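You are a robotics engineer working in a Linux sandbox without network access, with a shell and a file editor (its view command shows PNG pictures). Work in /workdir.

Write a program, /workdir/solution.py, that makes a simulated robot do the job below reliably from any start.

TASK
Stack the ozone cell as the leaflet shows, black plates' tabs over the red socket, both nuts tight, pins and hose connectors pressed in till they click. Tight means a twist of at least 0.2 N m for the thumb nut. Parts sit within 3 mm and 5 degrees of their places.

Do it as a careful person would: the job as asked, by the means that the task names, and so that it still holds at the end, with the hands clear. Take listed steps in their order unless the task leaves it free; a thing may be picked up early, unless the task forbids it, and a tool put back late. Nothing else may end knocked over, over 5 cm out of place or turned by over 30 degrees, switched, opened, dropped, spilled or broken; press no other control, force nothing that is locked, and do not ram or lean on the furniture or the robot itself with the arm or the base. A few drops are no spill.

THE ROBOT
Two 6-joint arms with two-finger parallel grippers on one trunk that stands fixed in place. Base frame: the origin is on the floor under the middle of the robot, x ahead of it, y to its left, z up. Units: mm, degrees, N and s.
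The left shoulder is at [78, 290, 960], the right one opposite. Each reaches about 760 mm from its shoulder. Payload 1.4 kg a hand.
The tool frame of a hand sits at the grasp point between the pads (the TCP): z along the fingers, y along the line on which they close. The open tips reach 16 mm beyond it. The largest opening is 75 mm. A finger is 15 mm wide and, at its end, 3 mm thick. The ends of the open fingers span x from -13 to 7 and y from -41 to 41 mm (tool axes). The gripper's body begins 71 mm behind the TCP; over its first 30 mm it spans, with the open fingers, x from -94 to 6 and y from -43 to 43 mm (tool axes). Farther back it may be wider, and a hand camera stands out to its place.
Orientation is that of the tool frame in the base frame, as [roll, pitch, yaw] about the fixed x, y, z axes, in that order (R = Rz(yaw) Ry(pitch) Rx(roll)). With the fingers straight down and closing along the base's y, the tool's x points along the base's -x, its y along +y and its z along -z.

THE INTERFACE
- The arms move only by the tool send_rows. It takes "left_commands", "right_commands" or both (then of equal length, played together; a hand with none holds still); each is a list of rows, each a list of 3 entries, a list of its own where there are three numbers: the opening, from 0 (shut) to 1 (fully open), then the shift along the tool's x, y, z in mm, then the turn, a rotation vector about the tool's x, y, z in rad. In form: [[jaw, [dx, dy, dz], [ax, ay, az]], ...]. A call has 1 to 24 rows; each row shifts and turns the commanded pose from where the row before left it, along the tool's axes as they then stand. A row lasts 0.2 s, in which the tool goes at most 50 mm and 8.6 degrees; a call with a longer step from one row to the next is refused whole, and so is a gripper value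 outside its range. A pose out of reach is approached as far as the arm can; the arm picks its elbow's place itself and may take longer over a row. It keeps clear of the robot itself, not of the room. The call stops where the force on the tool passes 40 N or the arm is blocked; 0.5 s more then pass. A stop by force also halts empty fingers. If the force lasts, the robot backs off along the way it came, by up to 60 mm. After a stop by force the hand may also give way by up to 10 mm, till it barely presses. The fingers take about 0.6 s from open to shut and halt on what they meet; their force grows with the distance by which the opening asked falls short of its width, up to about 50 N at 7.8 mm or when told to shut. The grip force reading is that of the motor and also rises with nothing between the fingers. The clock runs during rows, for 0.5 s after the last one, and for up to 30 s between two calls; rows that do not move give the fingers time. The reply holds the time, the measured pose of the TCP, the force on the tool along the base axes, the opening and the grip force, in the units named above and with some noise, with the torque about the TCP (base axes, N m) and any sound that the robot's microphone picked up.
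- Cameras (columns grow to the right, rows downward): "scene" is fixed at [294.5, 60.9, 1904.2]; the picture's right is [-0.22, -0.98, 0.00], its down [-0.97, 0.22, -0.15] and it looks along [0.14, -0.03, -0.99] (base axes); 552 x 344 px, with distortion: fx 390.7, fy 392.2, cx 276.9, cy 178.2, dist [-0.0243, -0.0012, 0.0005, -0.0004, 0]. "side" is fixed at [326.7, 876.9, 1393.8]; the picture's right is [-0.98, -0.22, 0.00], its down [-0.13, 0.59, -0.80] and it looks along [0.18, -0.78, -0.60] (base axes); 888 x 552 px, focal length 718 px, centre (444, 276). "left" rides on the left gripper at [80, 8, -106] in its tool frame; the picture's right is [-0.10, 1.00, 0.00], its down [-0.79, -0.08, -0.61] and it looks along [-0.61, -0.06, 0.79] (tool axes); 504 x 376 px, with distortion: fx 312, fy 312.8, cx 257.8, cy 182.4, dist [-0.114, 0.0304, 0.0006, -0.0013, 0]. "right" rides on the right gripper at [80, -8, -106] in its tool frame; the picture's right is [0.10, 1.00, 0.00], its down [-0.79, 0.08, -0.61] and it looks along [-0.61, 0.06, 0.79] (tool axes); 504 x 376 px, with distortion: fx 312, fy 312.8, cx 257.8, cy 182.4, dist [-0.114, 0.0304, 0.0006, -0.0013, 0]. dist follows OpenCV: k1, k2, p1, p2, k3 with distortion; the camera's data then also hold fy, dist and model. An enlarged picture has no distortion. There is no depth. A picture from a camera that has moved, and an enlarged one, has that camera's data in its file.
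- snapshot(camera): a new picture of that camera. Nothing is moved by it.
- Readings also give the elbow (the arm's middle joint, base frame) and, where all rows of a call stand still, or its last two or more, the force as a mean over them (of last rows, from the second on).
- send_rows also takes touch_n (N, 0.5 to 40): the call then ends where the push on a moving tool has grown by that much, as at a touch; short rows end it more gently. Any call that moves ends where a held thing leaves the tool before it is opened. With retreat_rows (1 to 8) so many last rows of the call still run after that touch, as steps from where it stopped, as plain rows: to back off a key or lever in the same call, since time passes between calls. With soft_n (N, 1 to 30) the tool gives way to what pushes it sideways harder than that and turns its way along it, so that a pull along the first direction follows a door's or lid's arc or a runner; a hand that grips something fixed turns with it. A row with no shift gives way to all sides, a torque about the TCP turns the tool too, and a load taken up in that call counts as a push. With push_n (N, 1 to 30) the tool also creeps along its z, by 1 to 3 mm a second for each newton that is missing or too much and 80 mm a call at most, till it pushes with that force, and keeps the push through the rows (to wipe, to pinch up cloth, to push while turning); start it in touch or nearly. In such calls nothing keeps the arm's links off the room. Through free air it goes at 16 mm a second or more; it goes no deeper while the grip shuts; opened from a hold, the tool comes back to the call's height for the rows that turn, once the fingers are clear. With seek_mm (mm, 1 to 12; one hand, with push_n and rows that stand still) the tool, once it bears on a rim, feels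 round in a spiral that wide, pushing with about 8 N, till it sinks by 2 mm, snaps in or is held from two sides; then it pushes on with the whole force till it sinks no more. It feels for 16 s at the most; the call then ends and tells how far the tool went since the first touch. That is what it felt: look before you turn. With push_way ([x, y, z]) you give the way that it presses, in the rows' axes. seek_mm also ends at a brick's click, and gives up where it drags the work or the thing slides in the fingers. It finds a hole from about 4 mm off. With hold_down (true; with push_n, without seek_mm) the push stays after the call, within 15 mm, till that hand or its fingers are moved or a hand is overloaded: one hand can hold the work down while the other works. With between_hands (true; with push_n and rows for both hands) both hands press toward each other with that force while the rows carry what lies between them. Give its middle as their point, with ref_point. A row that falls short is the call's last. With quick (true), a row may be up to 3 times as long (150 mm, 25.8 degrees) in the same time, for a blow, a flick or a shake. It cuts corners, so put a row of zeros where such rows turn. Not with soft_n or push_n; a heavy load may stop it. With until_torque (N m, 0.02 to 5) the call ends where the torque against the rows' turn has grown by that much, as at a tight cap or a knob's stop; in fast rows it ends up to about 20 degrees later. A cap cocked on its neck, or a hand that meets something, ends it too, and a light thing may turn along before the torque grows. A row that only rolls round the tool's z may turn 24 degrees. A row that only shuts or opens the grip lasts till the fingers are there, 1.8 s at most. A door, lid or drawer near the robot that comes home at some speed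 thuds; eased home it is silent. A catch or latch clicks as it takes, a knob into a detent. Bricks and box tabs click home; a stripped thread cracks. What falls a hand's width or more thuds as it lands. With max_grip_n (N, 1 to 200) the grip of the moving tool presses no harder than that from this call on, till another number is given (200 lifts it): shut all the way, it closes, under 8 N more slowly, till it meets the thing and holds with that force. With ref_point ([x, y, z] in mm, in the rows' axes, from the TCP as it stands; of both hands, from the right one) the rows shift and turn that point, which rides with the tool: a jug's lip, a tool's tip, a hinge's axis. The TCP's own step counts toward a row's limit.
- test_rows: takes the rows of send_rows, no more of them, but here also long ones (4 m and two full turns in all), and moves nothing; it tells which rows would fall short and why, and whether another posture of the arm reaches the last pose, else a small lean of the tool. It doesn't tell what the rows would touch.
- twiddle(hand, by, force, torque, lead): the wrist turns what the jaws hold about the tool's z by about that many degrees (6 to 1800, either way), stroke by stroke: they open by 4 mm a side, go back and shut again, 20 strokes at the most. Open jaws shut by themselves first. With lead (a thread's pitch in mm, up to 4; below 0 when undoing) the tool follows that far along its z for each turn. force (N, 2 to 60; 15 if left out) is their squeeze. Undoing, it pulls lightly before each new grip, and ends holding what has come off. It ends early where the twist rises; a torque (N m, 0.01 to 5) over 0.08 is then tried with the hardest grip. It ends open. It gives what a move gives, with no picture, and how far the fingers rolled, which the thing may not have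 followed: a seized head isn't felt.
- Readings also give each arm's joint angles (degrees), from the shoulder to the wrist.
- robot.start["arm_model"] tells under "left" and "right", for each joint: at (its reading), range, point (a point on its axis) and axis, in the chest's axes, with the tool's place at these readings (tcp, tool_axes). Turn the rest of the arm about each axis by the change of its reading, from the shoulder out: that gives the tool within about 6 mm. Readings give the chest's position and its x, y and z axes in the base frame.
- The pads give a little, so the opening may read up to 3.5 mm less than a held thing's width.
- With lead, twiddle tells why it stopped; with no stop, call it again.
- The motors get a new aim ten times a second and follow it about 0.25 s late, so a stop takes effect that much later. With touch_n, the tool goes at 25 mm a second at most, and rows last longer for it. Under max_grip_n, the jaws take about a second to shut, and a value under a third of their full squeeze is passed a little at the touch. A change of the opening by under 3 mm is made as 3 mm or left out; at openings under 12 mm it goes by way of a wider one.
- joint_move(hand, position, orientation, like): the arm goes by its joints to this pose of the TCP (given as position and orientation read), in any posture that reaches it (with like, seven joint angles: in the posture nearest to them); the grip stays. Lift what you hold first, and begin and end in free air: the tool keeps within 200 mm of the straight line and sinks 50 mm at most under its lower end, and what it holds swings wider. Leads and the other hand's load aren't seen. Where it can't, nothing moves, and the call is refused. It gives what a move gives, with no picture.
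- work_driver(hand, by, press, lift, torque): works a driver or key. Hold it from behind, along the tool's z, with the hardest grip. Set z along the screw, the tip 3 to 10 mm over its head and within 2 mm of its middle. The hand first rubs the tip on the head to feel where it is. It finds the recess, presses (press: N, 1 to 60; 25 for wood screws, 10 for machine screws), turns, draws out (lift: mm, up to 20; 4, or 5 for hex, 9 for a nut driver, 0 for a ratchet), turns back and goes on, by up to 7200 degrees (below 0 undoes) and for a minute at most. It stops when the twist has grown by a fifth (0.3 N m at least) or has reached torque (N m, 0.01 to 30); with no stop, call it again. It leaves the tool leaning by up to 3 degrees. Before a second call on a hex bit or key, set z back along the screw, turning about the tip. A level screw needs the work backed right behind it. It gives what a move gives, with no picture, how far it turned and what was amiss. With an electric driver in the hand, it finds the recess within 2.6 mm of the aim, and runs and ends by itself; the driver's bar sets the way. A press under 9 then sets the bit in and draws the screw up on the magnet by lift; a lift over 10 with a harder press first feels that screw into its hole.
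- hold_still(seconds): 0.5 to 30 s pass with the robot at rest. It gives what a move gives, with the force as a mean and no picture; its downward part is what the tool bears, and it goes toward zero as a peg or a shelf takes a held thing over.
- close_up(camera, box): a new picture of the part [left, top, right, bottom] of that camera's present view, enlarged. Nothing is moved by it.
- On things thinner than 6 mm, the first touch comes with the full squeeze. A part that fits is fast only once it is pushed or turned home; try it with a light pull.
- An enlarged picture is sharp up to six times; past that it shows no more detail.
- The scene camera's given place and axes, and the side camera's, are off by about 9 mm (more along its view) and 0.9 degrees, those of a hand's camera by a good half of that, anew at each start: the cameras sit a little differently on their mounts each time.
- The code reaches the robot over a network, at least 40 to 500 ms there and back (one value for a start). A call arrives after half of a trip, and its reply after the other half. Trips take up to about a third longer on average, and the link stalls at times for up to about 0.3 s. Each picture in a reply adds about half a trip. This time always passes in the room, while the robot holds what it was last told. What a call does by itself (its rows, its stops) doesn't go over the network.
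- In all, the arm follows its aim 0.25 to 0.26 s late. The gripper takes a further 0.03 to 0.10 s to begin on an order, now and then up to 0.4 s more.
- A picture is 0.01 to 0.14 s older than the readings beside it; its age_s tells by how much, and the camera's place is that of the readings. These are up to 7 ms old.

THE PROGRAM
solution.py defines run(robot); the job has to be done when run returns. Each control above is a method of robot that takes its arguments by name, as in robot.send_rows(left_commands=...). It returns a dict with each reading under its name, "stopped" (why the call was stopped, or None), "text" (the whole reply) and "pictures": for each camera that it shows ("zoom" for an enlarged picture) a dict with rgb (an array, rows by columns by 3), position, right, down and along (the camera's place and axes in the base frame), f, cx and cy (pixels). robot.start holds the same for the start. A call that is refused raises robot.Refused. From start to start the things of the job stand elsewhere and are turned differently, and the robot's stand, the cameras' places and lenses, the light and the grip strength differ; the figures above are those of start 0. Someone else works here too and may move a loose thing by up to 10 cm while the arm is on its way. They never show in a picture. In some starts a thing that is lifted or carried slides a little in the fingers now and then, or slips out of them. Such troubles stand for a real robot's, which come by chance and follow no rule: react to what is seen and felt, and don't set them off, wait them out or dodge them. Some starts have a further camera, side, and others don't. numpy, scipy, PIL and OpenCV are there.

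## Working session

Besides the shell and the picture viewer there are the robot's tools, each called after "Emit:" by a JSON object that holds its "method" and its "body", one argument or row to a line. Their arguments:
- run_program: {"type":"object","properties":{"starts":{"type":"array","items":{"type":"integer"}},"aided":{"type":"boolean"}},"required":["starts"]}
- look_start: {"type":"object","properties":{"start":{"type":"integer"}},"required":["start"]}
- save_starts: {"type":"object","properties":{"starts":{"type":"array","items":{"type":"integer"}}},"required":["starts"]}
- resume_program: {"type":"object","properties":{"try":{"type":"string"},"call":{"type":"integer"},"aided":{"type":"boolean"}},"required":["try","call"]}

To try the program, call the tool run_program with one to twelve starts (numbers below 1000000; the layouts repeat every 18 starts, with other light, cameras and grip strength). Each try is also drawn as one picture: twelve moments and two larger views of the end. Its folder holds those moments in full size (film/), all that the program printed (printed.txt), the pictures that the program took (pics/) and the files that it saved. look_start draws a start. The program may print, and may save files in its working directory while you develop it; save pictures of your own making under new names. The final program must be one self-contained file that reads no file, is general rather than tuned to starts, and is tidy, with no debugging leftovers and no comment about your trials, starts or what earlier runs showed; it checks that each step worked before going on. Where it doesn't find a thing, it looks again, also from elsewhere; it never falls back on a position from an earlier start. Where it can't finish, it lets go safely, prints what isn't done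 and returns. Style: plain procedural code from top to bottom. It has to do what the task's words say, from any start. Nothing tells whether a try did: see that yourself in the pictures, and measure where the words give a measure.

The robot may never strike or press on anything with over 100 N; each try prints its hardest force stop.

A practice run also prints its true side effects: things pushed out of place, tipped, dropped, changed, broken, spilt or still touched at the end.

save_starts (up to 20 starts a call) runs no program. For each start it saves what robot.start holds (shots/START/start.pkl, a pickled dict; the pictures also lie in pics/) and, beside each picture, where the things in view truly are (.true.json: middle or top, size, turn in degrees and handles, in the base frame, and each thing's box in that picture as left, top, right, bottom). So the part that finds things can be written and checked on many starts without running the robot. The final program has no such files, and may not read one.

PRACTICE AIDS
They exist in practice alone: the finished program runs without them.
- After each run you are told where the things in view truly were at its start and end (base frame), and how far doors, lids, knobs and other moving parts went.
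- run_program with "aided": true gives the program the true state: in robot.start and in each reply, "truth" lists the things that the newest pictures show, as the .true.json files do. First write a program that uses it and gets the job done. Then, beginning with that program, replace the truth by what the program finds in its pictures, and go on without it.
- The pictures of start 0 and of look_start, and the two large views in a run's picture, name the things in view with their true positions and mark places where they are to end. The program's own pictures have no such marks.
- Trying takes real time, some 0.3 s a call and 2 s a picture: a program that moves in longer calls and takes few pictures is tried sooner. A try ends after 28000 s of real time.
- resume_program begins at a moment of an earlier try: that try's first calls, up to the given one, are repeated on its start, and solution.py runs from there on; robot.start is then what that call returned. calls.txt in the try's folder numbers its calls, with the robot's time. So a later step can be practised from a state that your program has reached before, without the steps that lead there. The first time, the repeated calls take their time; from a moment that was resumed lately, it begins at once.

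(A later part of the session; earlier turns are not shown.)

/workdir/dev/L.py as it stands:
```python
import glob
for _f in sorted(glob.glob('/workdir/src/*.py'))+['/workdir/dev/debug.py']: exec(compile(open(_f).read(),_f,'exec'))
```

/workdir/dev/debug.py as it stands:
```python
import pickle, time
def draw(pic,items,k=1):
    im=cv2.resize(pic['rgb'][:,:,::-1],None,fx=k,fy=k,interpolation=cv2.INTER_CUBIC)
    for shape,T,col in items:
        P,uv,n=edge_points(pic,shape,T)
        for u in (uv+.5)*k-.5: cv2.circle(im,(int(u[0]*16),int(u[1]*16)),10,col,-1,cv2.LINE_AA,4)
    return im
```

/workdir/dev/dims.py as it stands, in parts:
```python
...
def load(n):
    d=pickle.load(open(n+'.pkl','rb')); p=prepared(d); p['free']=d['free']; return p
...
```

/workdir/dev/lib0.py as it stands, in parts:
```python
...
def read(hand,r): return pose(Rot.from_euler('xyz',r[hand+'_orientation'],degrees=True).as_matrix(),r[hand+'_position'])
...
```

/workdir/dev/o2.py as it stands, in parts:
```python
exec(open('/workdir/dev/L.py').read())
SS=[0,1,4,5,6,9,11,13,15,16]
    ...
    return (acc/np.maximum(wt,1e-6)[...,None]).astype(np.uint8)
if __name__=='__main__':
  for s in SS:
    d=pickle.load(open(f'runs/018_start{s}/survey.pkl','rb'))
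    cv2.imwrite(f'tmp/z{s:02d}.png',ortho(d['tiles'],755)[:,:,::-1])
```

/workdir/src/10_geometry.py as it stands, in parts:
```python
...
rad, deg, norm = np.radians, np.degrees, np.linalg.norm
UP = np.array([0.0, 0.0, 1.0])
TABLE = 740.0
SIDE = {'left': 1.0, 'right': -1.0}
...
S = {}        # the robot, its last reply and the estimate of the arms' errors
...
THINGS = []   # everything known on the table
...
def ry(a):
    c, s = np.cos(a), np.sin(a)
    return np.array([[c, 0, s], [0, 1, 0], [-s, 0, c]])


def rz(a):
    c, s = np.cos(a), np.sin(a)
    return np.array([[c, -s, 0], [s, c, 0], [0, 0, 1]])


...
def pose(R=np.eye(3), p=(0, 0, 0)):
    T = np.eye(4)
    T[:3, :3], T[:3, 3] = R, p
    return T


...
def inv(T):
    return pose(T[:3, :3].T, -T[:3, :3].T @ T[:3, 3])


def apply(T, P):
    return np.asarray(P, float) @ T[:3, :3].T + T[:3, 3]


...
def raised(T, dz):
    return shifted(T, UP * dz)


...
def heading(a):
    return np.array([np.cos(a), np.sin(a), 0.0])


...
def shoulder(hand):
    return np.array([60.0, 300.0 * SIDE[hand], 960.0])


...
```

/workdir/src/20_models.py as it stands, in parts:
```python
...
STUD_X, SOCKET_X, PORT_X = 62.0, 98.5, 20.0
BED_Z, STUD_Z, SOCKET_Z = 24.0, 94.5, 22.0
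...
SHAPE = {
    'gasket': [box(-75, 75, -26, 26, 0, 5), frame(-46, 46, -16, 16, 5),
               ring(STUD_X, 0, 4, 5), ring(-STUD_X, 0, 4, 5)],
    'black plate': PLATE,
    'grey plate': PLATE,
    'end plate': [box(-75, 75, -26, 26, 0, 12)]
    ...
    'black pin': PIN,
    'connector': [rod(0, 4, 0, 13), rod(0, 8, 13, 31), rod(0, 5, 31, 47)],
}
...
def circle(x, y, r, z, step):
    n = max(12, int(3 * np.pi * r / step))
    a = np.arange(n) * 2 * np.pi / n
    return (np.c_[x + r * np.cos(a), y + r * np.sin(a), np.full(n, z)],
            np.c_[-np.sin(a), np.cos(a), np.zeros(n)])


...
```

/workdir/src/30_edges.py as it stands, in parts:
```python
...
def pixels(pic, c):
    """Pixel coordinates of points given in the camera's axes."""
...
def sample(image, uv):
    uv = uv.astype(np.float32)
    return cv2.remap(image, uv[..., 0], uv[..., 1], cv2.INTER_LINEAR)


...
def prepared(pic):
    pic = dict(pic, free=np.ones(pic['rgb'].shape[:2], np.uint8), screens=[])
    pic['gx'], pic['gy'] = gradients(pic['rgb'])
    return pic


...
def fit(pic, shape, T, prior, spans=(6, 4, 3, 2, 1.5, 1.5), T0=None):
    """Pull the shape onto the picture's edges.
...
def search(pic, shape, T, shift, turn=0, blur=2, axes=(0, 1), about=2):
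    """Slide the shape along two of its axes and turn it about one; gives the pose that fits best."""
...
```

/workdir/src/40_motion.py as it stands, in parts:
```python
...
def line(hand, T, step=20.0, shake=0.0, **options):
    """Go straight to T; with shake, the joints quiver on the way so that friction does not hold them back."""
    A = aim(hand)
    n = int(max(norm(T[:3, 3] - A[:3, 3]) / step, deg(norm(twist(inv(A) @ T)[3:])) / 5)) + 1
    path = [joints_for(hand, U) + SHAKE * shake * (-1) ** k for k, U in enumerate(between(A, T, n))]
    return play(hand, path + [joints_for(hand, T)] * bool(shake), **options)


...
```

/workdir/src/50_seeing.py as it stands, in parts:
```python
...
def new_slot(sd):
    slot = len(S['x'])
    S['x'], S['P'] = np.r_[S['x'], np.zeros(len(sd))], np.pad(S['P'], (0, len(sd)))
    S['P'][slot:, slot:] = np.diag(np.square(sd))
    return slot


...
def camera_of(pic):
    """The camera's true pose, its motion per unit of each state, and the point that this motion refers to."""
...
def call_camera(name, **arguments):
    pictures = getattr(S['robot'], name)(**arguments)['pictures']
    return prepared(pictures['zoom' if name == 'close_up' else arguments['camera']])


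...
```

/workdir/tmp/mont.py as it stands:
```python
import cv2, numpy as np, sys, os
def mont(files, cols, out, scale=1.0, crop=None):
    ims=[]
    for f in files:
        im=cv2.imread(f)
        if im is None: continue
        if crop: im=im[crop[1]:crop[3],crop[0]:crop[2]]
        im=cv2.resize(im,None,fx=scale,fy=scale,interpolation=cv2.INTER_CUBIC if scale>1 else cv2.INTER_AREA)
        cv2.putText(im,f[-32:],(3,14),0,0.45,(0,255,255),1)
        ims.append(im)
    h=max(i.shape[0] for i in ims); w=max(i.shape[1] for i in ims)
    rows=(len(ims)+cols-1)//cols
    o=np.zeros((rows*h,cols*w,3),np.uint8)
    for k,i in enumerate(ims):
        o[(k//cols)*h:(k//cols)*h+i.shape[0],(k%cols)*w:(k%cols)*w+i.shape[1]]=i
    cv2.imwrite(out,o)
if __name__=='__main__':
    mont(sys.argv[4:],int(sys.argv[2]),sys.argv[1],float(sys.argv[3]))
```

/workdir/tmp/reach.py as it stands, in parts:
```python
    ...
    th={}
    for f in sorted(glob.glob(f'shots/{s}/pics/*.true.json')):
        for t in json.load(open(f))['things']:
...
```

View /workdir/tmp/m1.png

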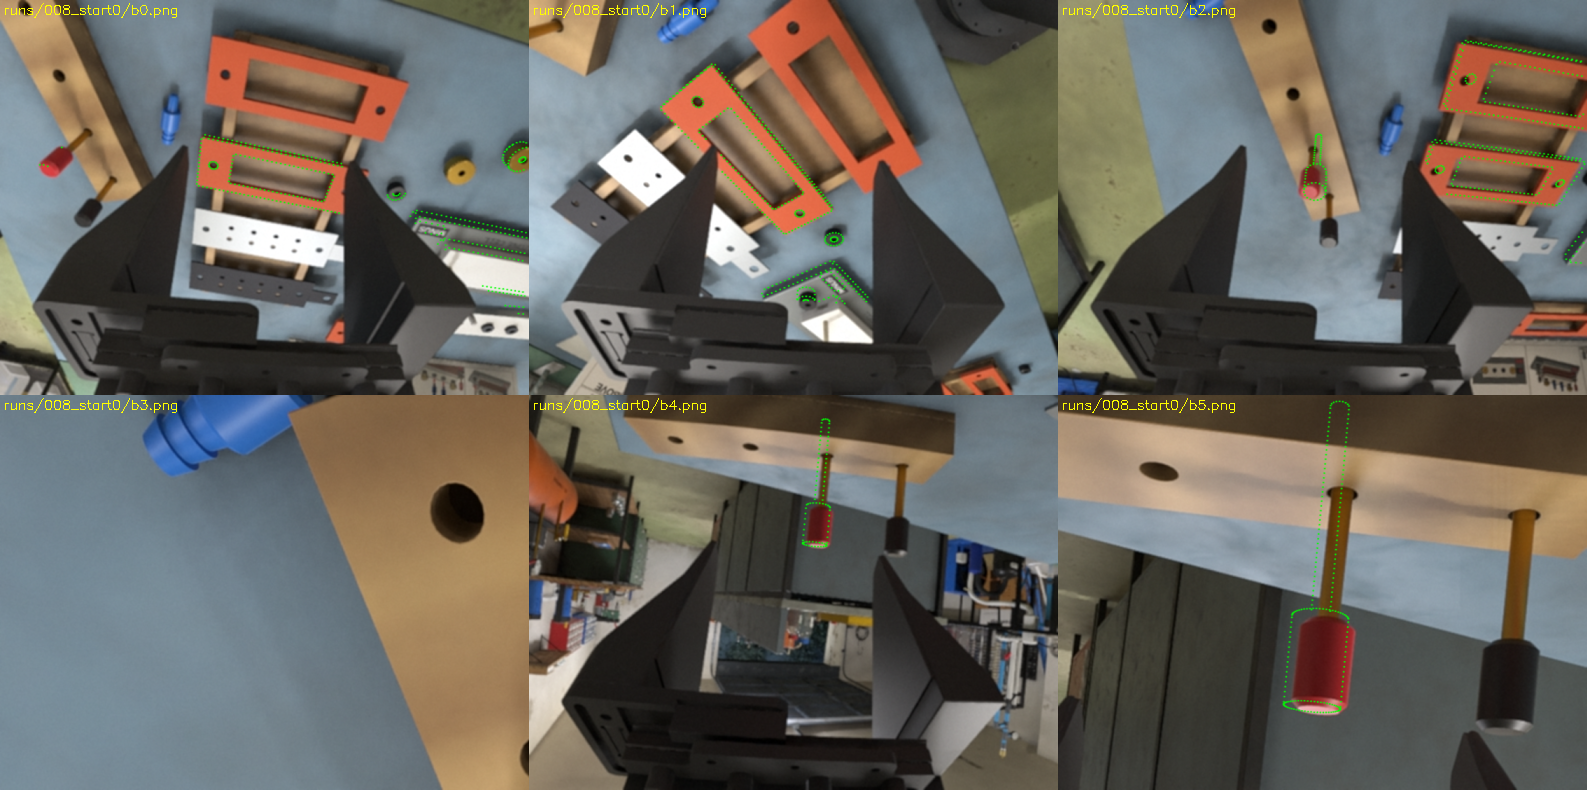

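```bash
cd /workdir && cat > src/55_survey.py <<'E'
# ---------------------------------------------------------------- finding things with the overhead camera

NEEDED = {'base': 1, 'gasket': 5, 'black plate': 2, 'grey plate': 2, 'end plate': 1, 'bush': 2, 'nut': 2,
          'red pin': 1, 'black pin': 1, 'connector': 2}
FLAT = ('gasket', 'black plate', 'grey plate', 'end plate')
CELL, CORNER, CELLS = 1.5, np.array([-50.0, -800.0]), (620, 1160)
MAP_Z = 757.0


def level_grid(z, every=1):
    x, y = np.mgrid[:CELLS[0]:every, :CELLS[1]:every] * CELL + CORNER[:, None, None]
    return np.stack([x, y, np.full(x.shape, z)], -1)


def overhead_tiles():
    """Enlarged overhead pictures that together show the table as far as the arms reach."""
    wide = call_camera('snapshot', camera='scene')
    P = level_grid(TABLE, 6)
    uv = pixels(wide, apply(inv(camera_of(wide)[0]), P))
    c = sample(cv2.GaussianBlur(wide['rgb'], (0, 0), 1), uv).astype(float)
    bluish = ((c[..., 2] > 0.9 * c[..., 1]) & (c[..., 2] > c[..., 0]) & (c[..., 1] > 45)).astype(np.uint8)
    _, labels, stats, _ = cv2.connectedComponentsWithStats(cv2.morphologyEx(bluish, cv2.MORPH_OPEN, np.ones((3, 3))))
    mat = (labels == 1 + stats[1:, 4].argmax()).astype(np.uint8)
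    cv2.fillConvexPoly(mat, cv2.convexHull(cv2.findNonZero(mat)), 1)
    near = np.minimum(*[norm(P[..., :2] - shoulder(h)[:2], axis=-1) for h in SIDE]) < 770
    U, whole = uv[(mat > 0) & near], np.array(wide['rgb'].shape[1::-1])
    low, high = np.maximum(U.min(0) - 5, 0), np.minimum(U.max(0) + 5, whole)
    size = whole * 1.25 * wide['f'] / (wide['position'][2] - TABLE)
    count = np.ceil((high - low - 0.15 * size) / (0.85 * size)).astype(int).clip(1)
    corners = [np.maximum([u, v], 0) for u in np.linspace(low[0], high[0] - size[0], count[0])
               for v in np.linspace(low[1], high[1] - size[1], count[1])]
    return [call_camera('close_up', camera='scene', box=[int(v) for v in np.r_[c, np.minimum(c + size, whole)]])
            for c in corners if ((U > c) & (U < c + size)).all(1).sum() > 30]


def inset(pic, P):
    """Pixels of points in an overhead picture, and how far they lie inside its border."""
    uv = pixels(pic, apply(inv(camera_of(pic)[0]), P))
    return uv, np.minimum(uv, np.array(pic['rgb'].shape[1::-1]) - 1 - uv).min(-1)


def table_map(tiles):
    """The tiles as one picture of the table from straight above, with the mat's colour as one."""
    P = level_grid(MAP_Z)
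    total, weight = np.zeros(P.shape), np.zeros(CELLS)
    for pic in tiles:
        uv, inside = inset(pic, P)
        total += inside.clip(0, 20)[..., None] * sample(pic['rgb'], uv)
        weight += inside.clip(0, 20)
    image = total / np.maximum(weight, 1e-6)[..., None] + 4
    mat = np.median(image[(weight > 0) & (image[..., 2] > image[..., 0])], axis=0)
    image[weight == 0] = mat
    return (image / mat).astype(np.float32)


def cells_of(P):
    """Column and row in the map at which points show."""
    eye = S['eye']
    P = eye + (P - eye) * ((MAP_Z - eye[2]) / (P[..., 2:] - eye[2]))
    return ((P[..., :2] - CORNER) / CELL)[..., ::-1]


def place_of(cell, z):
    P = np.r_[np.array(cell[::-1]) * CELL + CORNER, MAP_Z]
    return S['eye'] + (P - S['eye']) * (z - S['eye'][2]) / (MAP_Z - S['eye'][2])


def colour_at(image, T, points):
    return np.median(sample(image, cells_of(apply(T, points))[None])[0], axis=0)


def paint(mask, T, x0, x1, y0, y1, value=1):
    corners = cells_of(apply(T, [[x0, y0, 0], [x1, y0, 0], [x1, y1, 0], [x0, y1, 0]]))
    cv2.fillConvexPoly(mask, corners.round().astype(np.int32), value)


def strips(image):
    """Places and turns of all outlines as large as a gasket or plate."""
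    shade = cv2.GaussianBlur(np.log(image), (0, 0), 0.8)
    gx, gy = (cv2.Sobel(shade, cv2.CV_32F, *d, scale=1 / 8) for d in ((1, 0), (0, 1)))
    xx, xy, yy = (gx * gx).sum(2), (gx * gy).sum(2), (gy * gy).sum(2)
    best, turn = np.zeros(CELLS, np.float32), np.zeros(CELLS)
    for a in rad(np.arange(0, 180, 3)):
        u, v = np.array([np.sin(a), np.cos(a)]), np.array([np.cos(a), -np.sin(a)])
        across, along = (np.sqrt(np.abs(xx * n[0] ** 2 + 2 * xy * n[0] * n[1] + yy * n[1] ** 2)) for n in (v, u))
        sides = []
        for edge, way, out, half, off in ((across - along, u, v, 72, 26), (along - across, v, u, 24, 75)):
            kernel = np.zeros((101, 101), np.float32)
            cv2.line(kernel, *[tuple(int(c) for c in (50 + k * way * half / CELL).round()) for k in (-1, 1)], 1)
            edge = cv2.dilate(edge.clip(0) / (edge.clip(0) + 0.04), np.ones((2, 2))).astype(np.float32)
            run_of_edge = cv2.filter2D(edge, -1, kernel / kernel.sum())
            sides += [cv2.warpAffine(run_of_edge, np.c_[np.eye(2), k * out * off / CELL - 0.5], CELLS[::-1])
                      for k in (-1, 1)]
        score = np.sqrt(sides[0] * sides[1]).clip(0) * np.sqrt((sides[2] * sides[3]).clip(0) ** 0.5)
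        turn[score > best] = a
        best = np.fmax(best, score)
    found = []
    while len(found) < 25 and best.max() > 0.25:
        row, column = np.unravel_index(best.argmax(), CELLS)
        found.append(((column, row), turn[row, column]))
        paint(best, pose(rz(turn[row, column]), place_of((column, row), MAP_Z)), -60, 60, -20, 20, 0)
    return found


def kind_of_strip(image, cell, turn):
    """What such an outline is, by its colours, and its pose; None where it is none of the parts."""
    T = pose(rz(turn), place_of(cell, MAP_Z))
    rim = [[x, y, 0] for x in (-66, -50, -24, 0, 24, 50, 66) for y in (-20, 20)]
    body = colour_at(image, T, rim)
    if np.median(np.abs(np.log(sample(image, cells_of(apply(T, rim))[None])[0] / body))) > 0.08:
        return None
    if body[0] > 2.2 * body[1]:
        return 'gasket', T
    if not 1.08 < body[0] / body[2] < 2.1:
        return None
    for k in (0, np.pi):
        B = pose(rz(turn + k), place_of(cell, TABLE + BED_Z) - UP * BED_Z)
        socket = colour_at(image, B, circle(SOCKET_X, 0, 6.5, SOCKET_Z, 3)[0])
        if socket[0] > 2.2 * socket[1]:
            return 'base', B
    if all(colour_at(image, T, circle(x, 0, 6.5, 0, 3)[0]).mean() < 0.6 * body.mean() for x in (-PORT_X, PORT_X)):
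        return 'end plate', pose(rz(turn), place_of(cell, TABLE + 12) - UP * 12)
    tab = [[x, y, 0] for x in (80, 85, 90, 104) for y in (-8, 8)]
    unlike = [np.abs(np.log(colour_at(image, T @ pose(rz(k)), tab) / body)).max() for k in (0, np.pi)]
    if min(unlike) > 0.2:
        return None
    return 'black plate' if body[1] < 0.7 else 'grey plate', T @ pose(rz(np.pi * np.argmin(unlike)))


def blobs(mask, narrowest):
    """Middle, turn, length and breadth (mm) of each patch that is at least so narrow."""
    disc = cv2.getStructuringElement(cv2.MORPH_ELLIPSE, (int(narrowest / CELL) | 1,) * 2)
    mask = cv2.morphologyEx(mask.astype(np.uint8), cv2.MORPH_OPEN, disc)
    found = []
    for contour in cv2.findContours(mask, cv2.RETR_EXTERNAL, cv2.CHAIN_APPROX_NONE)[0]:
        middle, (a, b), angle = cv2.minAreaRect(contour)
        found.append((middle, rad(90 - angle if a > b else -angle), (max(a, b) + 1) * CELL, (min(a, b) + 1) * CELL))
    return found


def filled(mask, gap):
    disc = cv2.getStructuringElement(cv2.MORPH_ELLIPSE, (int(gap / CELL) | 1,) * 2)
    return cv2.morphologyEx(mask.astype(np.uint8), cv2.MORPH_CLOSE, disc)


def find_all(image):
    """Kind and rough pose of everything that shows in the map."""
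    red, green, blue = cv2.GaussianBlur(image, (0, 0), 0.7).transpose(2, 0, 1)
    warm = (red > 2.1 * blue) & (green > 1.25 * blue)
    wood, taken, found = warm.astype(np.uint8), np.zeros(CELLS, np.uint8), []
    for kind, T in filter(None, (kind_of_strip(image, *strip) for strip in strips(image))):
        if any(norm((T - U)[:2, 3]) < 45 for _, U in found):
            continue
        if kind == 'base':
            paint(taken, T, -124, 124, -54, 54)
        elif kind == 'end plate':
            paint(taken, raised(T, 12), -77, 77, -28, 28)
        else:
            paint(taken, T, -77, 77, -28, 28)
            paint(taken, T, 0, 111 * (kind != 'gasket'), -14, 14)
            paint(wood, T, -79, 79, -27, 27, 0)
            beside = np.zeros(CELLS, np.uint8)
            paint(beside, T, -45, 45, -45, 45)
            if (warm & (beside > 0)).sum() * CELL ** 2 > 500:
                paint(wood, T, -59, 59, -31, 31)
            else:
                T = pose(T[:3, :3], place_of(cells_of(T[:3, 3]), TABLE))
        found.append((kind, T))
    bases = [T for kind, T in found if kind == 'base']
    if not bases and 'base' not in S:
        return found
    B = bases[0] if bases else S['base']['T']
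    paint(taken, B, -124, 124, -54, 54)
    around = np.zeros(CELLS, np.uint8)
    paint(around, B, -600, 600, -250, 195)
    ahead = [T for _, T in found if abs((inv(B) @ T)[0, 3]) < 250]
    paint(around, B, -260, 260, -400, min([-150] + [(inv(B) @ T)[1, 3] - 55 for T in ahead]), 0)
    holders = []
    for middle, turn, length, breadth in blobs(filled(wood, 11) * around, 33):
        if 170 < length < 240 and breadth < 75:
            holders.append(pose(rz(turn), place_of(middle, TABLE + 18) - UP * 18))
            found.append(('holder', holders[-1]))
            paint(taken, raised(holders[-1], 18), -length / 2 - 2, length / 2 + 2, -breadth / 2 - 2, breadth / 2 + 2)
        elif length > 100:
            kind, turn = ('rack', turn + np.pi / 2) if length > 200 else ('small rack', turn)
            found.append((kind, pose(rz(turn), place_of(middle, MAP_Z) - UP * 17)))
            paint(taken, found[-1][1], -64, 64, *np.array([-1, 1]) * (160 if kind == 'rack' else 36))
    free = (around > 0) & (taken == 0)
    for middle, turn, length, breadth in blobs(filled(warm, 8) * free, 15):
        if 20 < length < 40:
            found.append(('nut', pose(p=place_of(middle, TABLE + 12) - UP * 12)))
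    for middle, turn, length, breadth in blobs(filled(blue > 1.7 * red, 5) * around, 5):
        if 30 < length < 60 and breadth < 25:
            found.append(('connector', pose(rz(turn) @ ry(np.pi / 2), place_of(middle, TABLE + 8) - 23 * heading(turn))))
    dark = (green < 0.62) & (red < 1.9 * blue) & (red > 1.05 * blue)
    for kind, mask in (('red pin', red > 2.4 * green), ('black pin', dark)):
        for middle, turn, length, breadth in blobs(filled(mask, 3) * around, 11):
            head = place_of(middle, TABLE + 77)
            if length < 32 and any((np.abs(apply(inv(H), head))[:2] < [95, 14]).all() for H in holders):
                found.append((kind, pose(p=head - UP * 71)))
                cv2.circle(taken, tuple(int(c) for c in middle), 12, 1, -1)
    for middle, turn, length, breadth in blobs(filled(dark, 5) * around * (taken == 0), 11):
        if 14 < length < 30:
            found.append(('bush', pose(p=place_of(middle, TABLE + 6) - UP * 6)))
    return found
E
cat > dev/o3.py <<'E'
exec(open('/workdir/dev/L.py').read())
import sys,json,collections
SS=[int(a) for a in sys.argv[1:]] or [0,1,4,5,6,9,11,13,15,16]
def truth(s):
    th={}
    for f in sorted(glob.glob(f'shots/{s}/pics/*.true.json')):
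        for t in json.load(open(f))['things']: th[(t['name'],tuple(t['centre']))]=t
    return list(th.values())
def load_survey(s):
    d=pickle.load(open(sorted(glob.glob(f'runs/*_start{s}/survey.pkl'))[-1],'rb'))
    S.clear(); THINGS.clear(); S.update(x=np.zeros(0),P=np.zeros((0,0))); new_slot(np.r_[8,8,12,rad([.8,.8,.8])])
    tiles=[prepared(t) for t in d['tiles']]; S['eye']=camera_of(tiles[0])[0][:3,3]; return tiles
if __name__=='__main__':
  for s in SS:
    tiles=load_survey(s); t0=time.time(); im=table_map(tiles); F=find_all(im)
    c=collections.Counter(k for k,_ in F)
    print(s,'%.1fs'%(time.time()-t0),{k:c[k] for k in list(NEEDED)+['rack','small rack','holder'] if c[k]!=dict(NEEDED,rack=2,holder=1,**{'small rack':1})[k]})
    o=np.ascontiguousarray((im*[90,110,125]).clip(0,255).astype(np.uint8)[:,:,::-1])
    for k,T in F:
        p=cells_of(T[:3,3]).astype(int); q=cells_of(apply(T,[0,0,47] if k=='connector' else [40,0,0] if k not in('nut','bush') else [0,0,0])).astype(int)
        cv2.line(o,tuple(map(int,p)),tuple(map(int,q)),(0,255,0)); cv2.putText(o,k,tuple(map(int,p)),0,.4,(0,255,255))
    cv2.imwrite(f'tmp/z{s:02d}.png',o[150:600,130:1050])
E
python3 dev/o3.py 2>&1 | tail -20
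```

```text
/workdir/src/55_survey.py:94: RuntimeWarning: invalid value encountered in sqrt
  score = np.sqrt(sides[0] * sides[1]).clip(0) * np.sqrt((sides[2] * sides[3]).clip(0) ** 0.5)
0 4.0s {'bush': 7, 'small rack': 2}
1 3.9s {'gasket': 4, 'bush': 10, 'nut': 3, 'red pin': 0, 'black pin': 0, 'rack': 1, 'small rack': 3, 'holder': 0}
4 4.1s {'end plate': 0, 'bush': 7, 'connector': 1, 'small rack': 2}
5 3.9s {'base': 2, 'gasket': 2, 'grey plate': 1, 'end plate': 0, 'bush': 1, 'nut': 0, 'red pin': 0, 'black pin': 0, 'connector': 0, 'rack': 1, 'small rack': 0, 'holder': 0}
6 4.3s {'base': 2, 'end plate': 0, 'bush': 7, 'nut': 0, 'red pin': 0, 'black pin': 0, 'connector': 1, 'rack': 1, 'small rack': 6, 'holder': 0}
9 4.5s {'bush': 8}
11 4.2s {'end plate': 0, 'bush': 7, 'red pin': 0, 'black pin': 0, 'rack': 0, 'small rack': 5, 'holder': 0}
13 4.5s {'end plate': 0, 'bush': 7, 'nut': 1, 'small rack': 3}
15 4.4s {'base': 2, 'end plate': 0, 'bush': 11, 'small rack': 3}
16 4.5s {'base': 0, 'gasket': 4, 'grey plate': 3, 'bush': 0, 'nut': 0, 'red pin': 0, 'black pin': 0, 'connector': 0, 'rack': 0, 'small rack': 0, 'holder': 0}
```

```bash
cd /workdir && python3 tmp/mont.py tmp/m1.png 2 0.8 tmp/z00.png tmp/z06.png tmp/z11.png tmp/z16.png
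cat > dev/o4.py <<'E'
exec(open('/workdir/dev/o3.py').read().split("if __name__")[0])
np.set_printoptions(precision=2,suppress=True,linewidth=200)
for s in SS:
    tiles=load_survey(s); im=table_map(tiles); out=[]
    for cell,turn in strips(im)[:12]:
        T=pose(rz(turn),place_of(cell,MAP_Z)); rim=[[x,y,0] for x in (-66,-50,-24,0,24,50,66) for y in (-20,20)]
        body=colour_at(im,T,rim); sp=np.median(np.abs(np.log(sample(im,cells_of(apply(T,rim))[None])[0]/body)))
        k=kind_of_strip(im,cell,turn); out.append('%s%s%.2f'%(k[0][:2] if k else '--',body,sp)+(str(np.array([colour_at(im,T,circle(x,0,6.5,0,3)[0]).mean()/body.mean() for x in(-20,20)])) if body[0]>1.3 and body[1]>1 else ''))
    print(s,' '.join(out))
E
python3 dev/o4.py 0 6 11 16 2>/dev/null
```

```text
0 en[2.05 1.75 1.57]0.01[0.5  0.48] ba[2.03 1.74 1.54]0.02[1.01 1.01] ga[1.67 0.69 0.44]0.02 ga[1.66 0.66 0.4 ]0.01 ga[1.7  0.69 0.42]0.01 ga[1.71 0.69 0.42]0.02 ga[1.68 0.68 0.41]0.01 gr[1.57 1.38 1.26]0.02[1.02 0.99] bl[0.41 0.36 0.35]0.04 gr[1.38 1.21 1.11]0.04[0.98 1.03] bl[0.4  0.35 0.34]0.04 --[0.72 0.56 0.48]0.26
6 ba[2.03 1.75 1.57]0.01[0.47 0.51] ba[2.05 1.77 1.6 ]0.01[1.01 1.01] ga[1.76 0.73 0.46]0.01 gr[1.56 1.37 1.26]0.04[0.99 1.03] ga[1.68 0.68 0.42]0.01 ga[1.72 0.7  0.44]0.01 ga[1.73 0.7  0.42]0.01 ga[1.74 0.7  0.43]0.01 bl[0.43 0.37 0.37]0.02 gr[1.51 1.33 1.21]0.04[1.01 0.99] bl[0.39 0.33 0.33]0.03 --[0.62 0.42 0.29]0.36
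11 ba[1.98 1.71 1.56]0.01[0.64 0.52] --[1.98 1.71 1.55]0.01[1.01 1.  ] ga[1.65 0.7  0.46]0.01 ga[1.66 0.68 0.43]0.01 ga[1.66 0.68 0.42]0.02 ga[1.6  0.65 0.4 ]0.01 gr[1.54 1.34 1.23]0.04[0.98 1.02] ga[1.67 0.69 0.43]0.01 bl[0.44 0.38 0.37]0.03 gr[1.58 1.39 1.29]0.02[1.02 1.  ] bl[0.43 0.37 0.36]0.03 --[1.4  1.   0.66]0.04
16 en[1.62 1.49 1.39]0.00[0.57 0.44] --[1.58 0.73 0.49]0.01 ga[1.55 0.68 0.44]0.01 ga[1.53 0.67 0.43]0.01 bl[0.47 0.41 0.4 ]0.02 gr[1.59 1.44 1.35]0.01[1.01 0.99] ga[1.57 0.69 0.44]0.01 ga[1.59 0.72 0.46]0.01 gr[1.52 1.36 1.27]0.03[0.98 1.03] bl[0.45 0.4  0.39]0.02 --[1.62 1.49 1.39]0.00[1. 1.] --[0.89 0.65 0.47]0.32
```

View /workdir/tmp/m1.png

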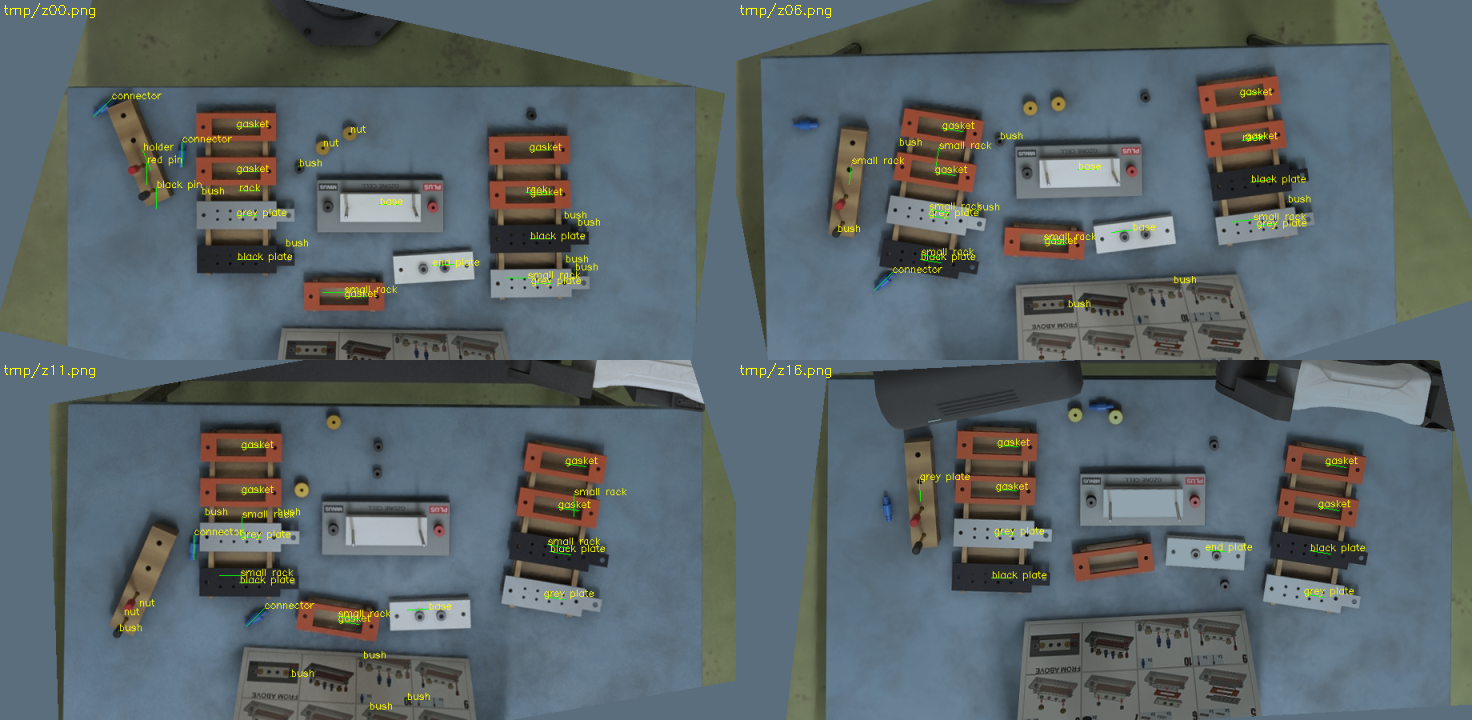

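```bash
cd /workdir && python3 - <<'E'
s=open('src/55_survey.py').read()
a=s.index("    if body[0] > 2.2 * body[1]:"); b=s.index("def blobs(")
s=s[:a]+'''    if body[0] > 1.85 * body[1]:
        return 'gasket', T
    if not 1.03 < body[0] / body[2] < 1.65:
        return None
    if all(colour_at(image, T, circle(x, 0, 6, 0, 3)[0]).mean() < 0.78 * body.mean() for x in (-PORT_X, PORT_X)):
        return 'end plate', pose(rz(turn), place_of(cell, TABLE + 12) - UP * 12)
    tab = [[x, y, 0] for x in (80, 85, 90, 104) for y in (-8, 8)]
    unlike = [np.abs(np.log(colour_at(image, T @ pose(rz(k)), tab) / body)).max() for k in (0, np.pi)]
    if min(unlike) < 0.2:
        return 'black plate' if body[1] < 0.75 else 'grey plate', T @ pose(rz(np.pi * np.argmin(unlike)))
    ways = [pose(rz(turn + k), place_of(cell, TABLE + BED_Z) - UP * BED_Z) for k in (0, np.pi)]
    sockets = [colour_at(image, B, circle(SOCKET_X, 0, 6.5, SOCKET_Z, 3)[0]) for B in ways]
    redness = [c[0] / c[1] for c in sockets]
    return ('base', ways[int(np.argmax(redness))]) if max(redness) > 1.6 and body[1] > 1.1 else None


def stands_out(shade, cell, radius):
    """By how much a round patch exceeds what lies round it, on nearly all sides."""
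    way = circle(0, 0, 1, 0, 0.5)[0][:, :2] / CELL
    inner, outer = (sample(shade, cell + way[None] * r)[0] for r in (radius - 3, radius + 6))
    return float(np.percentile(inner - outer, 25))


'''+s[b:]
s=s.replace("np.sqrt(sides[0] * sides[1]).clip(0) * np.sqrt((sides[2] * sides[3]).clip(0) ** 0.5)","np.abs(sides[0] * sides[1]) ** 0.5 * np.abs(sides[2] * sides[3]) ** 0.25").replace("np.fmax","np.maximum")
s=s.replace("warm = (red > 2.1 * blue) & (green > 1.25 * blue)","warm = (red > 1.7 * blue) & (green > 1.2 * blue)")
s=s.replace("paint(wood, T, -59, 59, -31, 31)","paint(wood, T, -59, 59, -36, 36)")
a=s.index("    free = (around > 0)"); 
s=s[:a]+'''    for middle, turn, length, breadth in blobs(filled(blue > 1.6 * red, 5) * around, 5):
        if 30 < length < 60 and breadth < 25:
            found.append(('connector', pose(rz(turn) @ ry(np.pi / 2), place_of(middle, TABLE + 8) - 23 * heading(turn))))
    dark = (green < 0.7) & (red < 1.7 * blue) & (red > 1.03 * blue)
    rounds = []
    for kind, mask, shade in (('red pin', red > 2.2 * green, red / green), ('black pin', dark, 1 / green)):
        for middle, turn, length, breadth in blobs(filled(mask, 3) * around, 11):
            head = place_of(middle, TABLE + 77)
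            if length < 36 and any((np.abs(apply(inv(H), head))[:2] < [95, 14]).all() for H in holders):
                rounds.append((stands_out(np.log(shade), middle, 8), kind, pose(p=head - UP * 71)))
                cv2.circle(taken, tuple(int(c) for c in middle), 12, 1, -1)
    for kind, mask, shade, radius, z in (('nut', warm, green / blue, 13, 12), ('bush', dark, 1 / green, 9, 7)):
        for middle, turn, length, breadth in blobs(filled(mask, 7) * around * (taken == 0), 1.2 * radius):
            if length < 2 * radius + 18:
                middle = max((np.add(middle, [u, v]) for u in range(-4, 5) for v in range(-4, 5)),
                             key=lambda cell: stands_out(np.log(shade), cell, radius) - 0.01 * norm(cell - middle))
                rounds.append((stands_out(np.log(shade), middle, radius), kind, pose(p=place_of(middle, TABLE + z) - UP * z)))
    S['rounds']=rounds
    return found + [(kind, T) for score, kind, T in sorted(rounds, key=lambda r: -r[0]) if score > 0.25]
'''
s=s.replace("""red / green), ('black pin', dark, 1 / green)):""","""np.log(red / green)), ('black pin', dark, -np.log(green))):""").replace("""green / blue, 13, 12), ('bush', dark, 1 / green, 9, 7)):""","""np.log(green / blue), 13, 12), ('bush', dark, -np.log(green), 9, 7)):""").replace("np.log(shade)","shade")
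open('src/55_survey.py','w').write(s)
E
sed -i "s/    o=np.ascont/    print('    ',' '.join('%s %.2f'%(k,v) for v,k,_ in sorted(S.pop('rounds',[]),key=lambda r:(r[1],-r[0]))))\n    o=np.ascont/" dev/o3.py; python3 dev/o3.py 2>&1 | tail -20
```

```text
0 4.1s {'bush': 14}
     black pin 0.77 bush 0.82 bush 0.67 bush 0.65 bush 0.63 bush 0.54 bush 0.52 bush 0.49 bush 0.49 bush 0.48 bush 0.37 bush 0.37 bush 0.37 bush 0.32 bush 0.26 nut 0.83 nut 0.81 red pin 0.82
1 4.0s {'gasket': 4, 'bush': 10, 'red pin': 0, 'black pin': 0, 'small rack': 2, 'holder': 0}
     bush 0.89 bush 0.61 bush 0.57 bush 0.53 bush 0.45 bush 0.43 bush 0.37 bush 0.34 bush 0.33 bush 0.31 bush 0.21 bush 0.18 bush 0.14 nut 0.82 nut 0.81
4 4.2s {'bush': 11, 'connector': 1}
     black pin 0.60 bush 0.70 bush 0.63 bush 0.57 bush 0.53 bush 0.52 bush 0.51 bush 0.49 bush 0.43 bush 0.37 bush 0.37 bush 0.30 bush 0.10 bush -0.04 nut 0.85 nut 0.83 red pin 0.87
5 3.9s {'gasket': 2, 'grey plate': 1, 'bush': 4, 'red pin': 0, 'black pin': 0, 'connector': 1, 'rack': 1, 'holder': 0}
     bush 0.92 bush 0.91 bush 0.26 bush 0.26 bush 0.19 nut 0.88 nut 0.88
6 3.9s {'bush': 15}
     black pin 0.64 bush 0.69 bush 0.62 bush 0.60 bush 0.48 bush 0.47 bush 0.44 bush 0.44 bush 0.41 bush 0.37 bush 0.37 bush 0.36 bush 0.32 bush 0.30 bush 0.29 bush 0.29 bush 0.13 nut 0.83 nut 0.81 red pin 0.80
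9 4.1s {'bush': 12}
     black pin 0.69 bush 0.67 bush 0.65 bush 0.62 bush 0.61 bush 0.41 bush 0.39 bush 0.38 bush 0.35 bush 0.34 bush 0.33 bush 0.32 bush 0.30 bush 0.23 bush 0.17 bush -0.10 nut 0.85 nut 0.81 red pin 0.82
11 3.9s {'bush': 11, 'nut': 1, 'red pin': 0, 'black pin': 0, 'small rack': 2, 'holder': 0}
     bush 0.78 bush 0.59 bush 0.57 bush 0.56 bush 0.55 bush 0.52 bush 0.43 bush 0.38 bush 0.34 bush 0.34 bush 0.30 bush 0.18 bush 0.15 bush 0.10 nut 0.75
13 4.0s {'bush': 13}
     black pin 0.69 bush 0.66 bush 0.63 bush 0.61 bush 0.60 bush 0.53 bush 0.53 bush 0.52 bush 0.51 bush 0.49 bush 0.47 bush 0.41 bush 0.39 bush 0.33 nut 0.78 nut 0.55 red pin 0.84
15 4.0s {'bush': 12}
     black pin 0.82 bush 0.68 bush 0.65 bush 0.61 bush 0.56 bush 0.54 bush 0.51 bush 0.49 bush 0.49 bush 0.43 bush 0.40 bush 0.34 bush 0.34 nut 0.82 nut 0.80 red pin 0.85
16 3.8s {'bush': 10}
     black pin 0.62 bush 0.82 bush 0.66 bush 0.66 bush 0.64 bush 0.47 bush 0.45 bush 0.40 bush 0.36 bush 0.30 bush 0.25 nut 0.58 nut 0.42 red pin 0.78
```

```bash
cd /workdir && cat > dev/o5.py <<'E'
exec(open('/workdir/dev/o3.py').read().split("if __name__")[0])
rows=[]
for s in [0,4,6,9,11,13,16,1]:
    tiles=load_survey(s); im=table_map(tiles); F=find_all(im); row=[]
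    tr=[t['centre'] for t in truth(s) if t['name']=='spacer bush']
    for k,T in [f for f in F if f[0]=='bush'][:9]:
        pic=max(tiles,key=lambda p:inset(p,T[:3,3])[1]); C=camera_of(pic)[0]
        U=search(pic,SHAPE[k],inv(C)@T,5,0,1)[0]
        U,sh,n,H=fit(pic,SHAPE[k],U,[3,3,.3,.005,.005,.005],spans=(2,1.5,1.5))
        uv=pixels(pic,apply(U,[0,0,5])); c=cv2.getRectSubPix(pic['rgb'],(36,36),tuple(map(float,uv))); c=cv2.resize(c,None,fx=3,fy=3,interpolation=cv2.INTER_CUBIC)[:,:,::-1].copy()
        cv2.putText(c,'%.2f'%sh,(2,12),0,.45,(0,255,255)); row.append(c)
    rows.append(np.hstack(row+[row[0]*0]*(9-len(row))))
cv2.imwrite('tmp/m1.png',np.vstack(rows))
E
python3 dev/o5.py;  python3 tmp/mont.py tmp/m2.png 2 0.7 tmp/z01.png tmp/z11.png
```

```text
(no output)
```

View /workdir/tmp/m1.png

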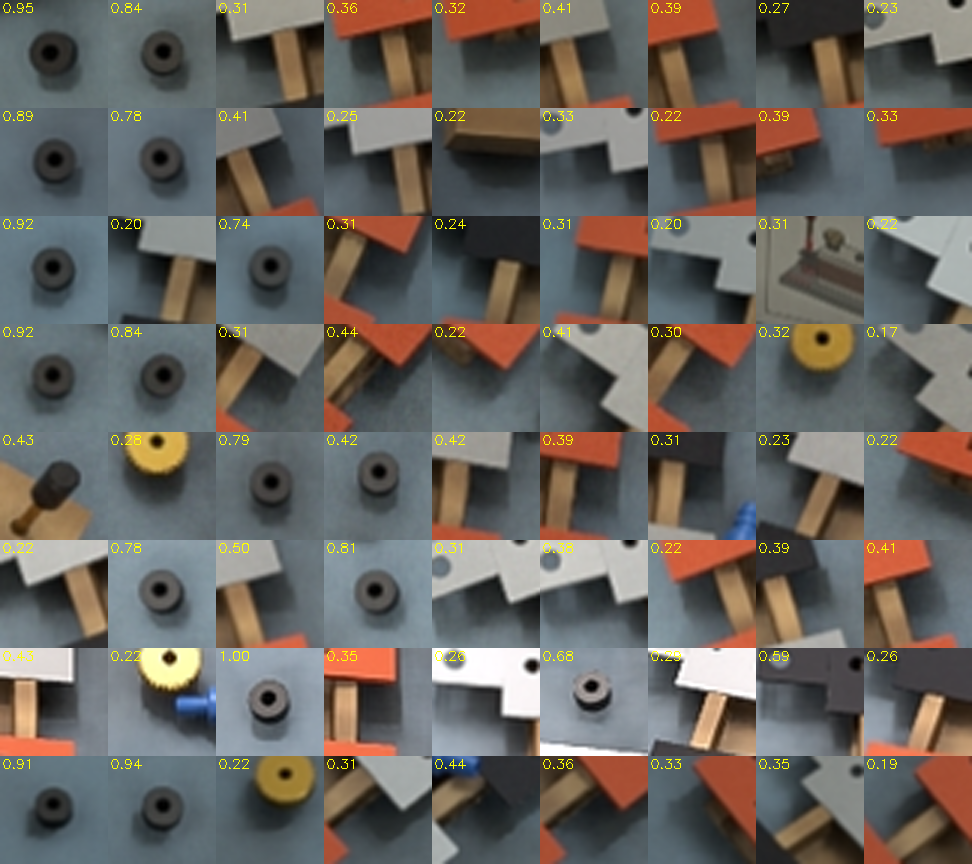

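View /workdir/tmp/m2.png

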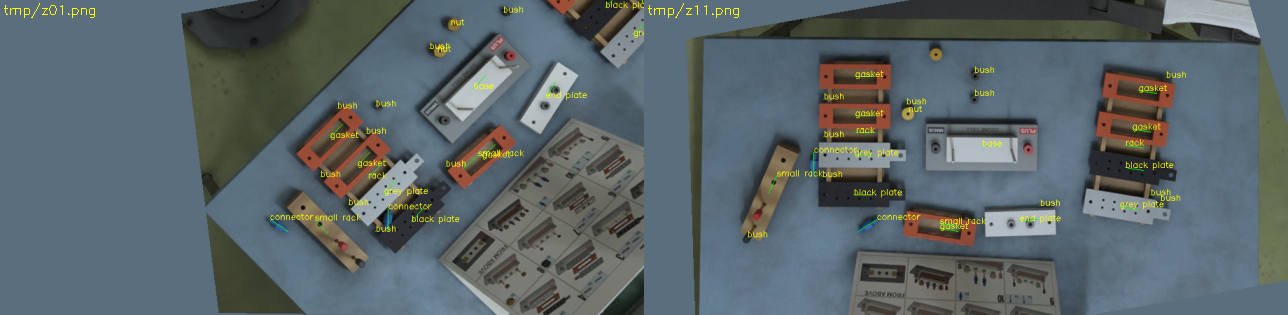

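```bash
cd /workdir && python3 - <<'E'
s=open('src/55_survey.py').read()
a=s.index("def stands_out"); b=s.index("def blobs(")
s=s[:a]+'''def round_about(image, cell, radius):
    return sample(image, cell + circle(0, 0, 1, 0, 0.5)[0][None, :, :2] * radius / CELL)[0]


def stands_out(shade, cell, radius):
    """By how much a round patch exceeds what lies round it, on most sides."""
    return float(np.percentile(round_about(shade, cell, radius - 3) - round_about(shade, cell, radius + 5), 35))


def holes(shade):
    """Middles of all small dark spots."""
    depth = np.min([cv2.warpAffine(shade, np.c_[np.eye(2), heading(a)[:2] * 5.7 / CELL], CELLS[::-1])
                    for a in np.arange(8) * np.pi / 4], axis=0) - shade
    return np.argwhere((depth > 0.2) & (depth == cv2.dilate(depth, np.ones((9, 9)))))[:, ::-1]


'''+s[b:]
a=s.index("def find_all")
s=s[:a]+'''def find_large(image, taken):
    """The base, the flat parts, the racks and the pins' holder; marks where they lie."""
    red, green, blue = image.transpose(2, 0, 1)
    wood = ((red > 1.65 * blue) & (red > 1.15 * green)).astype(np.uint8)
    found, racked = [], []
    for kind, T in filter(None, (kind_of_strip(image, *strip) for strip in strips(image))):
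        if all(norm((T - U)[:2, 3]) > 45 for _, U in found):
            found.append((kind, T))
            paint(taken, T, *((-122, 122, -52, 52) if kind == 'base' else (-77, 77, -28, 28)))
            paint(taken, T, 0, 111 if kind in ('black plate', 'grey plate') else 0, -14, 14)
    plain_wood = wood * (red < 1.8 * green)
    wood[cv2.dilate(taken, np.ones((3, 3))) > 0] = 0
    for i, (kind, T) in enumerate(found):
        if kind in FLAT[:3]:
            beside = np.zeros(CELLS, np.uint8)
            paint(beside, T, -60, 60, -42, 42)
            if (plain_wood * beside).sum() * CELL ** 2 > 350:
                paint(wood, T, -59, 59, -37, 37)
            else:
                found[i] = kind, pose(T[:3, :3], place_of(cells_of(T[:3, 3]), TABLE))
    for middle, turn, length, breadth in blobs(filled(wood, 13), 31):
        if 140 < length < 240 and breadth < 68:
            found.append(('holder', pose(rz(turn), place_of(middle, TABLE + 25) - UP * 25)))
            paint(taken, raised(found[-1][1], 25), -102, 102, -26, 26)
        elif 100 < length < 140 and 50 < breadth < 95:
            found.append(('small rack', pose(rz(turn), place_of(middle, MAP_Z) - UP * 17)))
        elif 270 < length < 360 and 100 < breadth < 145:
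            found.append(('rack', pose(rz(turn + np.pi / 2), place_of(middle, MAP_Z) - UP * 17)))
    return found


def find_small(image, taken, holders):
    """Connectors, pins, nuts and bushes, the likeliest first."""
    red, green, blue = cv2.GaussianBlur(image, (0, 0), 0.7).transpose(2, 0, 1)
    found = []
    for middle, turn, length, breadth in blobs(filled(blue > 1.6 * red, 5), 5):
        if 30 < length < 60 and 11 < breadth < 25:
            T = pose(rz(turn) @ ry(np.pi / 2), place_of(middle, TABLE + 8) - 23 * heading(turn))
            found.append((length / 47, 'connector', T))
    for kind, mask, shade in (('red pin', red > 2.1 * green, np.log(red / green)),
                              ('black pin', (green < 0.7) & (red < 1.6 * blue) & (red > 1.03 * blue), -np.log(green))):
        for middle, turn, length, breadth in blobs(filled(mask, 3), 11):
            head = place_of(middle, TABLE + 77)
            if length < 38 and any((np.abs(apply(inv(H), head))[:2] < [115, 14]).all() for H in holders):
                found.append((stands_out(shade, middle, 8), kind, pose(p=head - UP * 71)))
    for cell in holes(np.log(image.mean(2))):
        rim, outside = (np.median(round_about(image, cell, r), axis=0) for r in (6.5, 19))
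        if taken[cell[1], cell[0]] or outside[0] > 1.15 * outside[2]:
            continue
        if rim[1] > 1.45 * rim[2] and rim[0] < 1.8 * rim[1]:
            found.append((stands_out(np.log(green / blue), cell, 13), 'nut', pose(p=place_of(cell, TABLE + 16) - UP * 16)))
        elif rim[0] < 1.6 * rim[2]:
            found.append((stands_out(np.log(red / blue / green), cell, 9), 'bush', pose(p=place_of(cell, TABLE + 10) - UP * 10)))
    S['rounds']=found
    return [(kind, T) for score, kind, T in sorted(found, key=lambda f: -f[0]) if score > 0.15]


def find_all(image):
    taken = np.zeros(CELLS, np.uint8)
    found = find_large(image, taken)
    return found + find_small(image, taken, [T for kind, T in found if kind == 'holder'])
'''
s=s.replace("found, racked = [], []","found = []")
open('src/55_survey.py','w').write(s)
E
python3 dev/o3.py 2>&1 | tail -20
```

```text
0 4.0s {}
     black pin 0.80 bush 0.98 bush 0.70 bush 0.00 bush -0.03 bush -0.03 bush -0.15 bush -0.17 bush -0.25 bush -0.34 connector 1.00 connector 0.99 nut 0.84 nut 0.80 red pin 0.80
1 3.8s {'gasket': 4, 'bush': 9, 'black pin': 0, 'connector': 3}
     bush 0.89 bush 0.84 bush 0.55 bush 0.48 bush 0.46 bush 0.44 bush 0.32 bush 0.29 bush 0.17 bush 0.11 bush 0.06 bush 0.06 bush 0.06 bush 0.03 bush 0.03 bush 0.03 bush 0.03 bush 0.00 bush -0.01 bush -0.06 bush -0.08 bush -0.13 bush -0.14 connector 1.01 connector 0.96 connector 0.73 nut 0.78 nut 0.70 red pin 0.59
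4 4.0s {'bush': 8, 'holder': 2}
     black pin 0.57 bush 0.76 bush 0.65 bush 0.47 bush 0.39 bush 0.38 bush 0.25 bush 0.22 bush 0.18 bush 0.09 bush 0.02 bush -0.00 bush -0.03 bush -0.09 bush -0.44 connector 1.05 connector 0.96 nut 0.86 nut 0.84 red pin 0.81
5 3.9s {'gasket': 2, 'grey plate': 1, 'red pin': 0, 'black pin': 0, 'connector': 1, 'rack': 1, 'holder': 0}
     bush 0.99 bush 0.91 bush 0.13 bush 0.12 bush 0.11 bush 0.11 bush 0.08 bush 0.05 bush 0.02 bush 0.00 bush 0.00 bush -0.00 bush -0.01 bush -0.21 connector 1.04 nut 0.78 nut 0.74
6 3.9s {'bush': 4}
     black pin 0.65 bush 0.76 bush 0.53 bush 0.47 bush 0.46 bush 0.11 bush -0.08 bush -0.11 bush -0.19 bush -0.26 connector 1.00 connector 0.99 nut 0.82 nut 0.81 red pin 0.77
9 4.0s {'bush': 4, 'rack': 4}
     black pin 0.69 bush 0.80 bush 0.78 bush 0.31 bush 0.18 bush 0.06 bush 0.00 bush -0.02 bush -0.12 bush -0.14 bush -0.17 bush -0.19 connector 1.03 connector 0.99 nut 0.84 nut 0.84 red pin 0.82
11 3.9s {'bush': 6, 'black pin': 2, 'holder': 2}
     black pin 0.78 black pin 0.34 bush 0.71 bush 0.56 bush 0.52 bush 0.48 bush 0.40 bush 0.32 bush 0.10 bush 0.05 bush 0.03 bush 0.01 bush -0.01 bush -0.13 bush -0.23 connector 1.05 connector 1.02 nut 0.85 nut 0.74 red pin 0.74
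13 4.0s {'bush': 6}
     black pin 0.68 bush 0.63 bush 0.59 bush 0.40 bush 0.35 bush 0.31 bush 0.16 bush 0.12 connector 1.01 connector 1.00 nut 0.81 nut 0.51 red pin 0.80
15 4.1s {'bush': 5, 'rack': 3}
     black pin 0.83 bush 0.84 bush 0.71 bush 0.70 bush 0.60 bush 0.42 bush 0.10 bush -0.21 connector 0.97 connector 0.96 nut 0.82 nut 0.80 red pin 0.82
16 4.1s {'bush': 6}
     black pin 0.66 bush 0.47 bush 0.45 bush 0.35 bush 0.30 bush 0.25 bush 0.22 bush 0.14 bush 0.10 bush 0.05 bush 0.02 bush 0.01 bush 0.01 bush 0.00 bush -0.00 bush -0.01 bush -0.02 bush -0.05 bush -0.16 bush -0.21 bush -0.39 connector 1.02 connector 0.99 nut 0.57 nut 0.37 red pin 0.80
```

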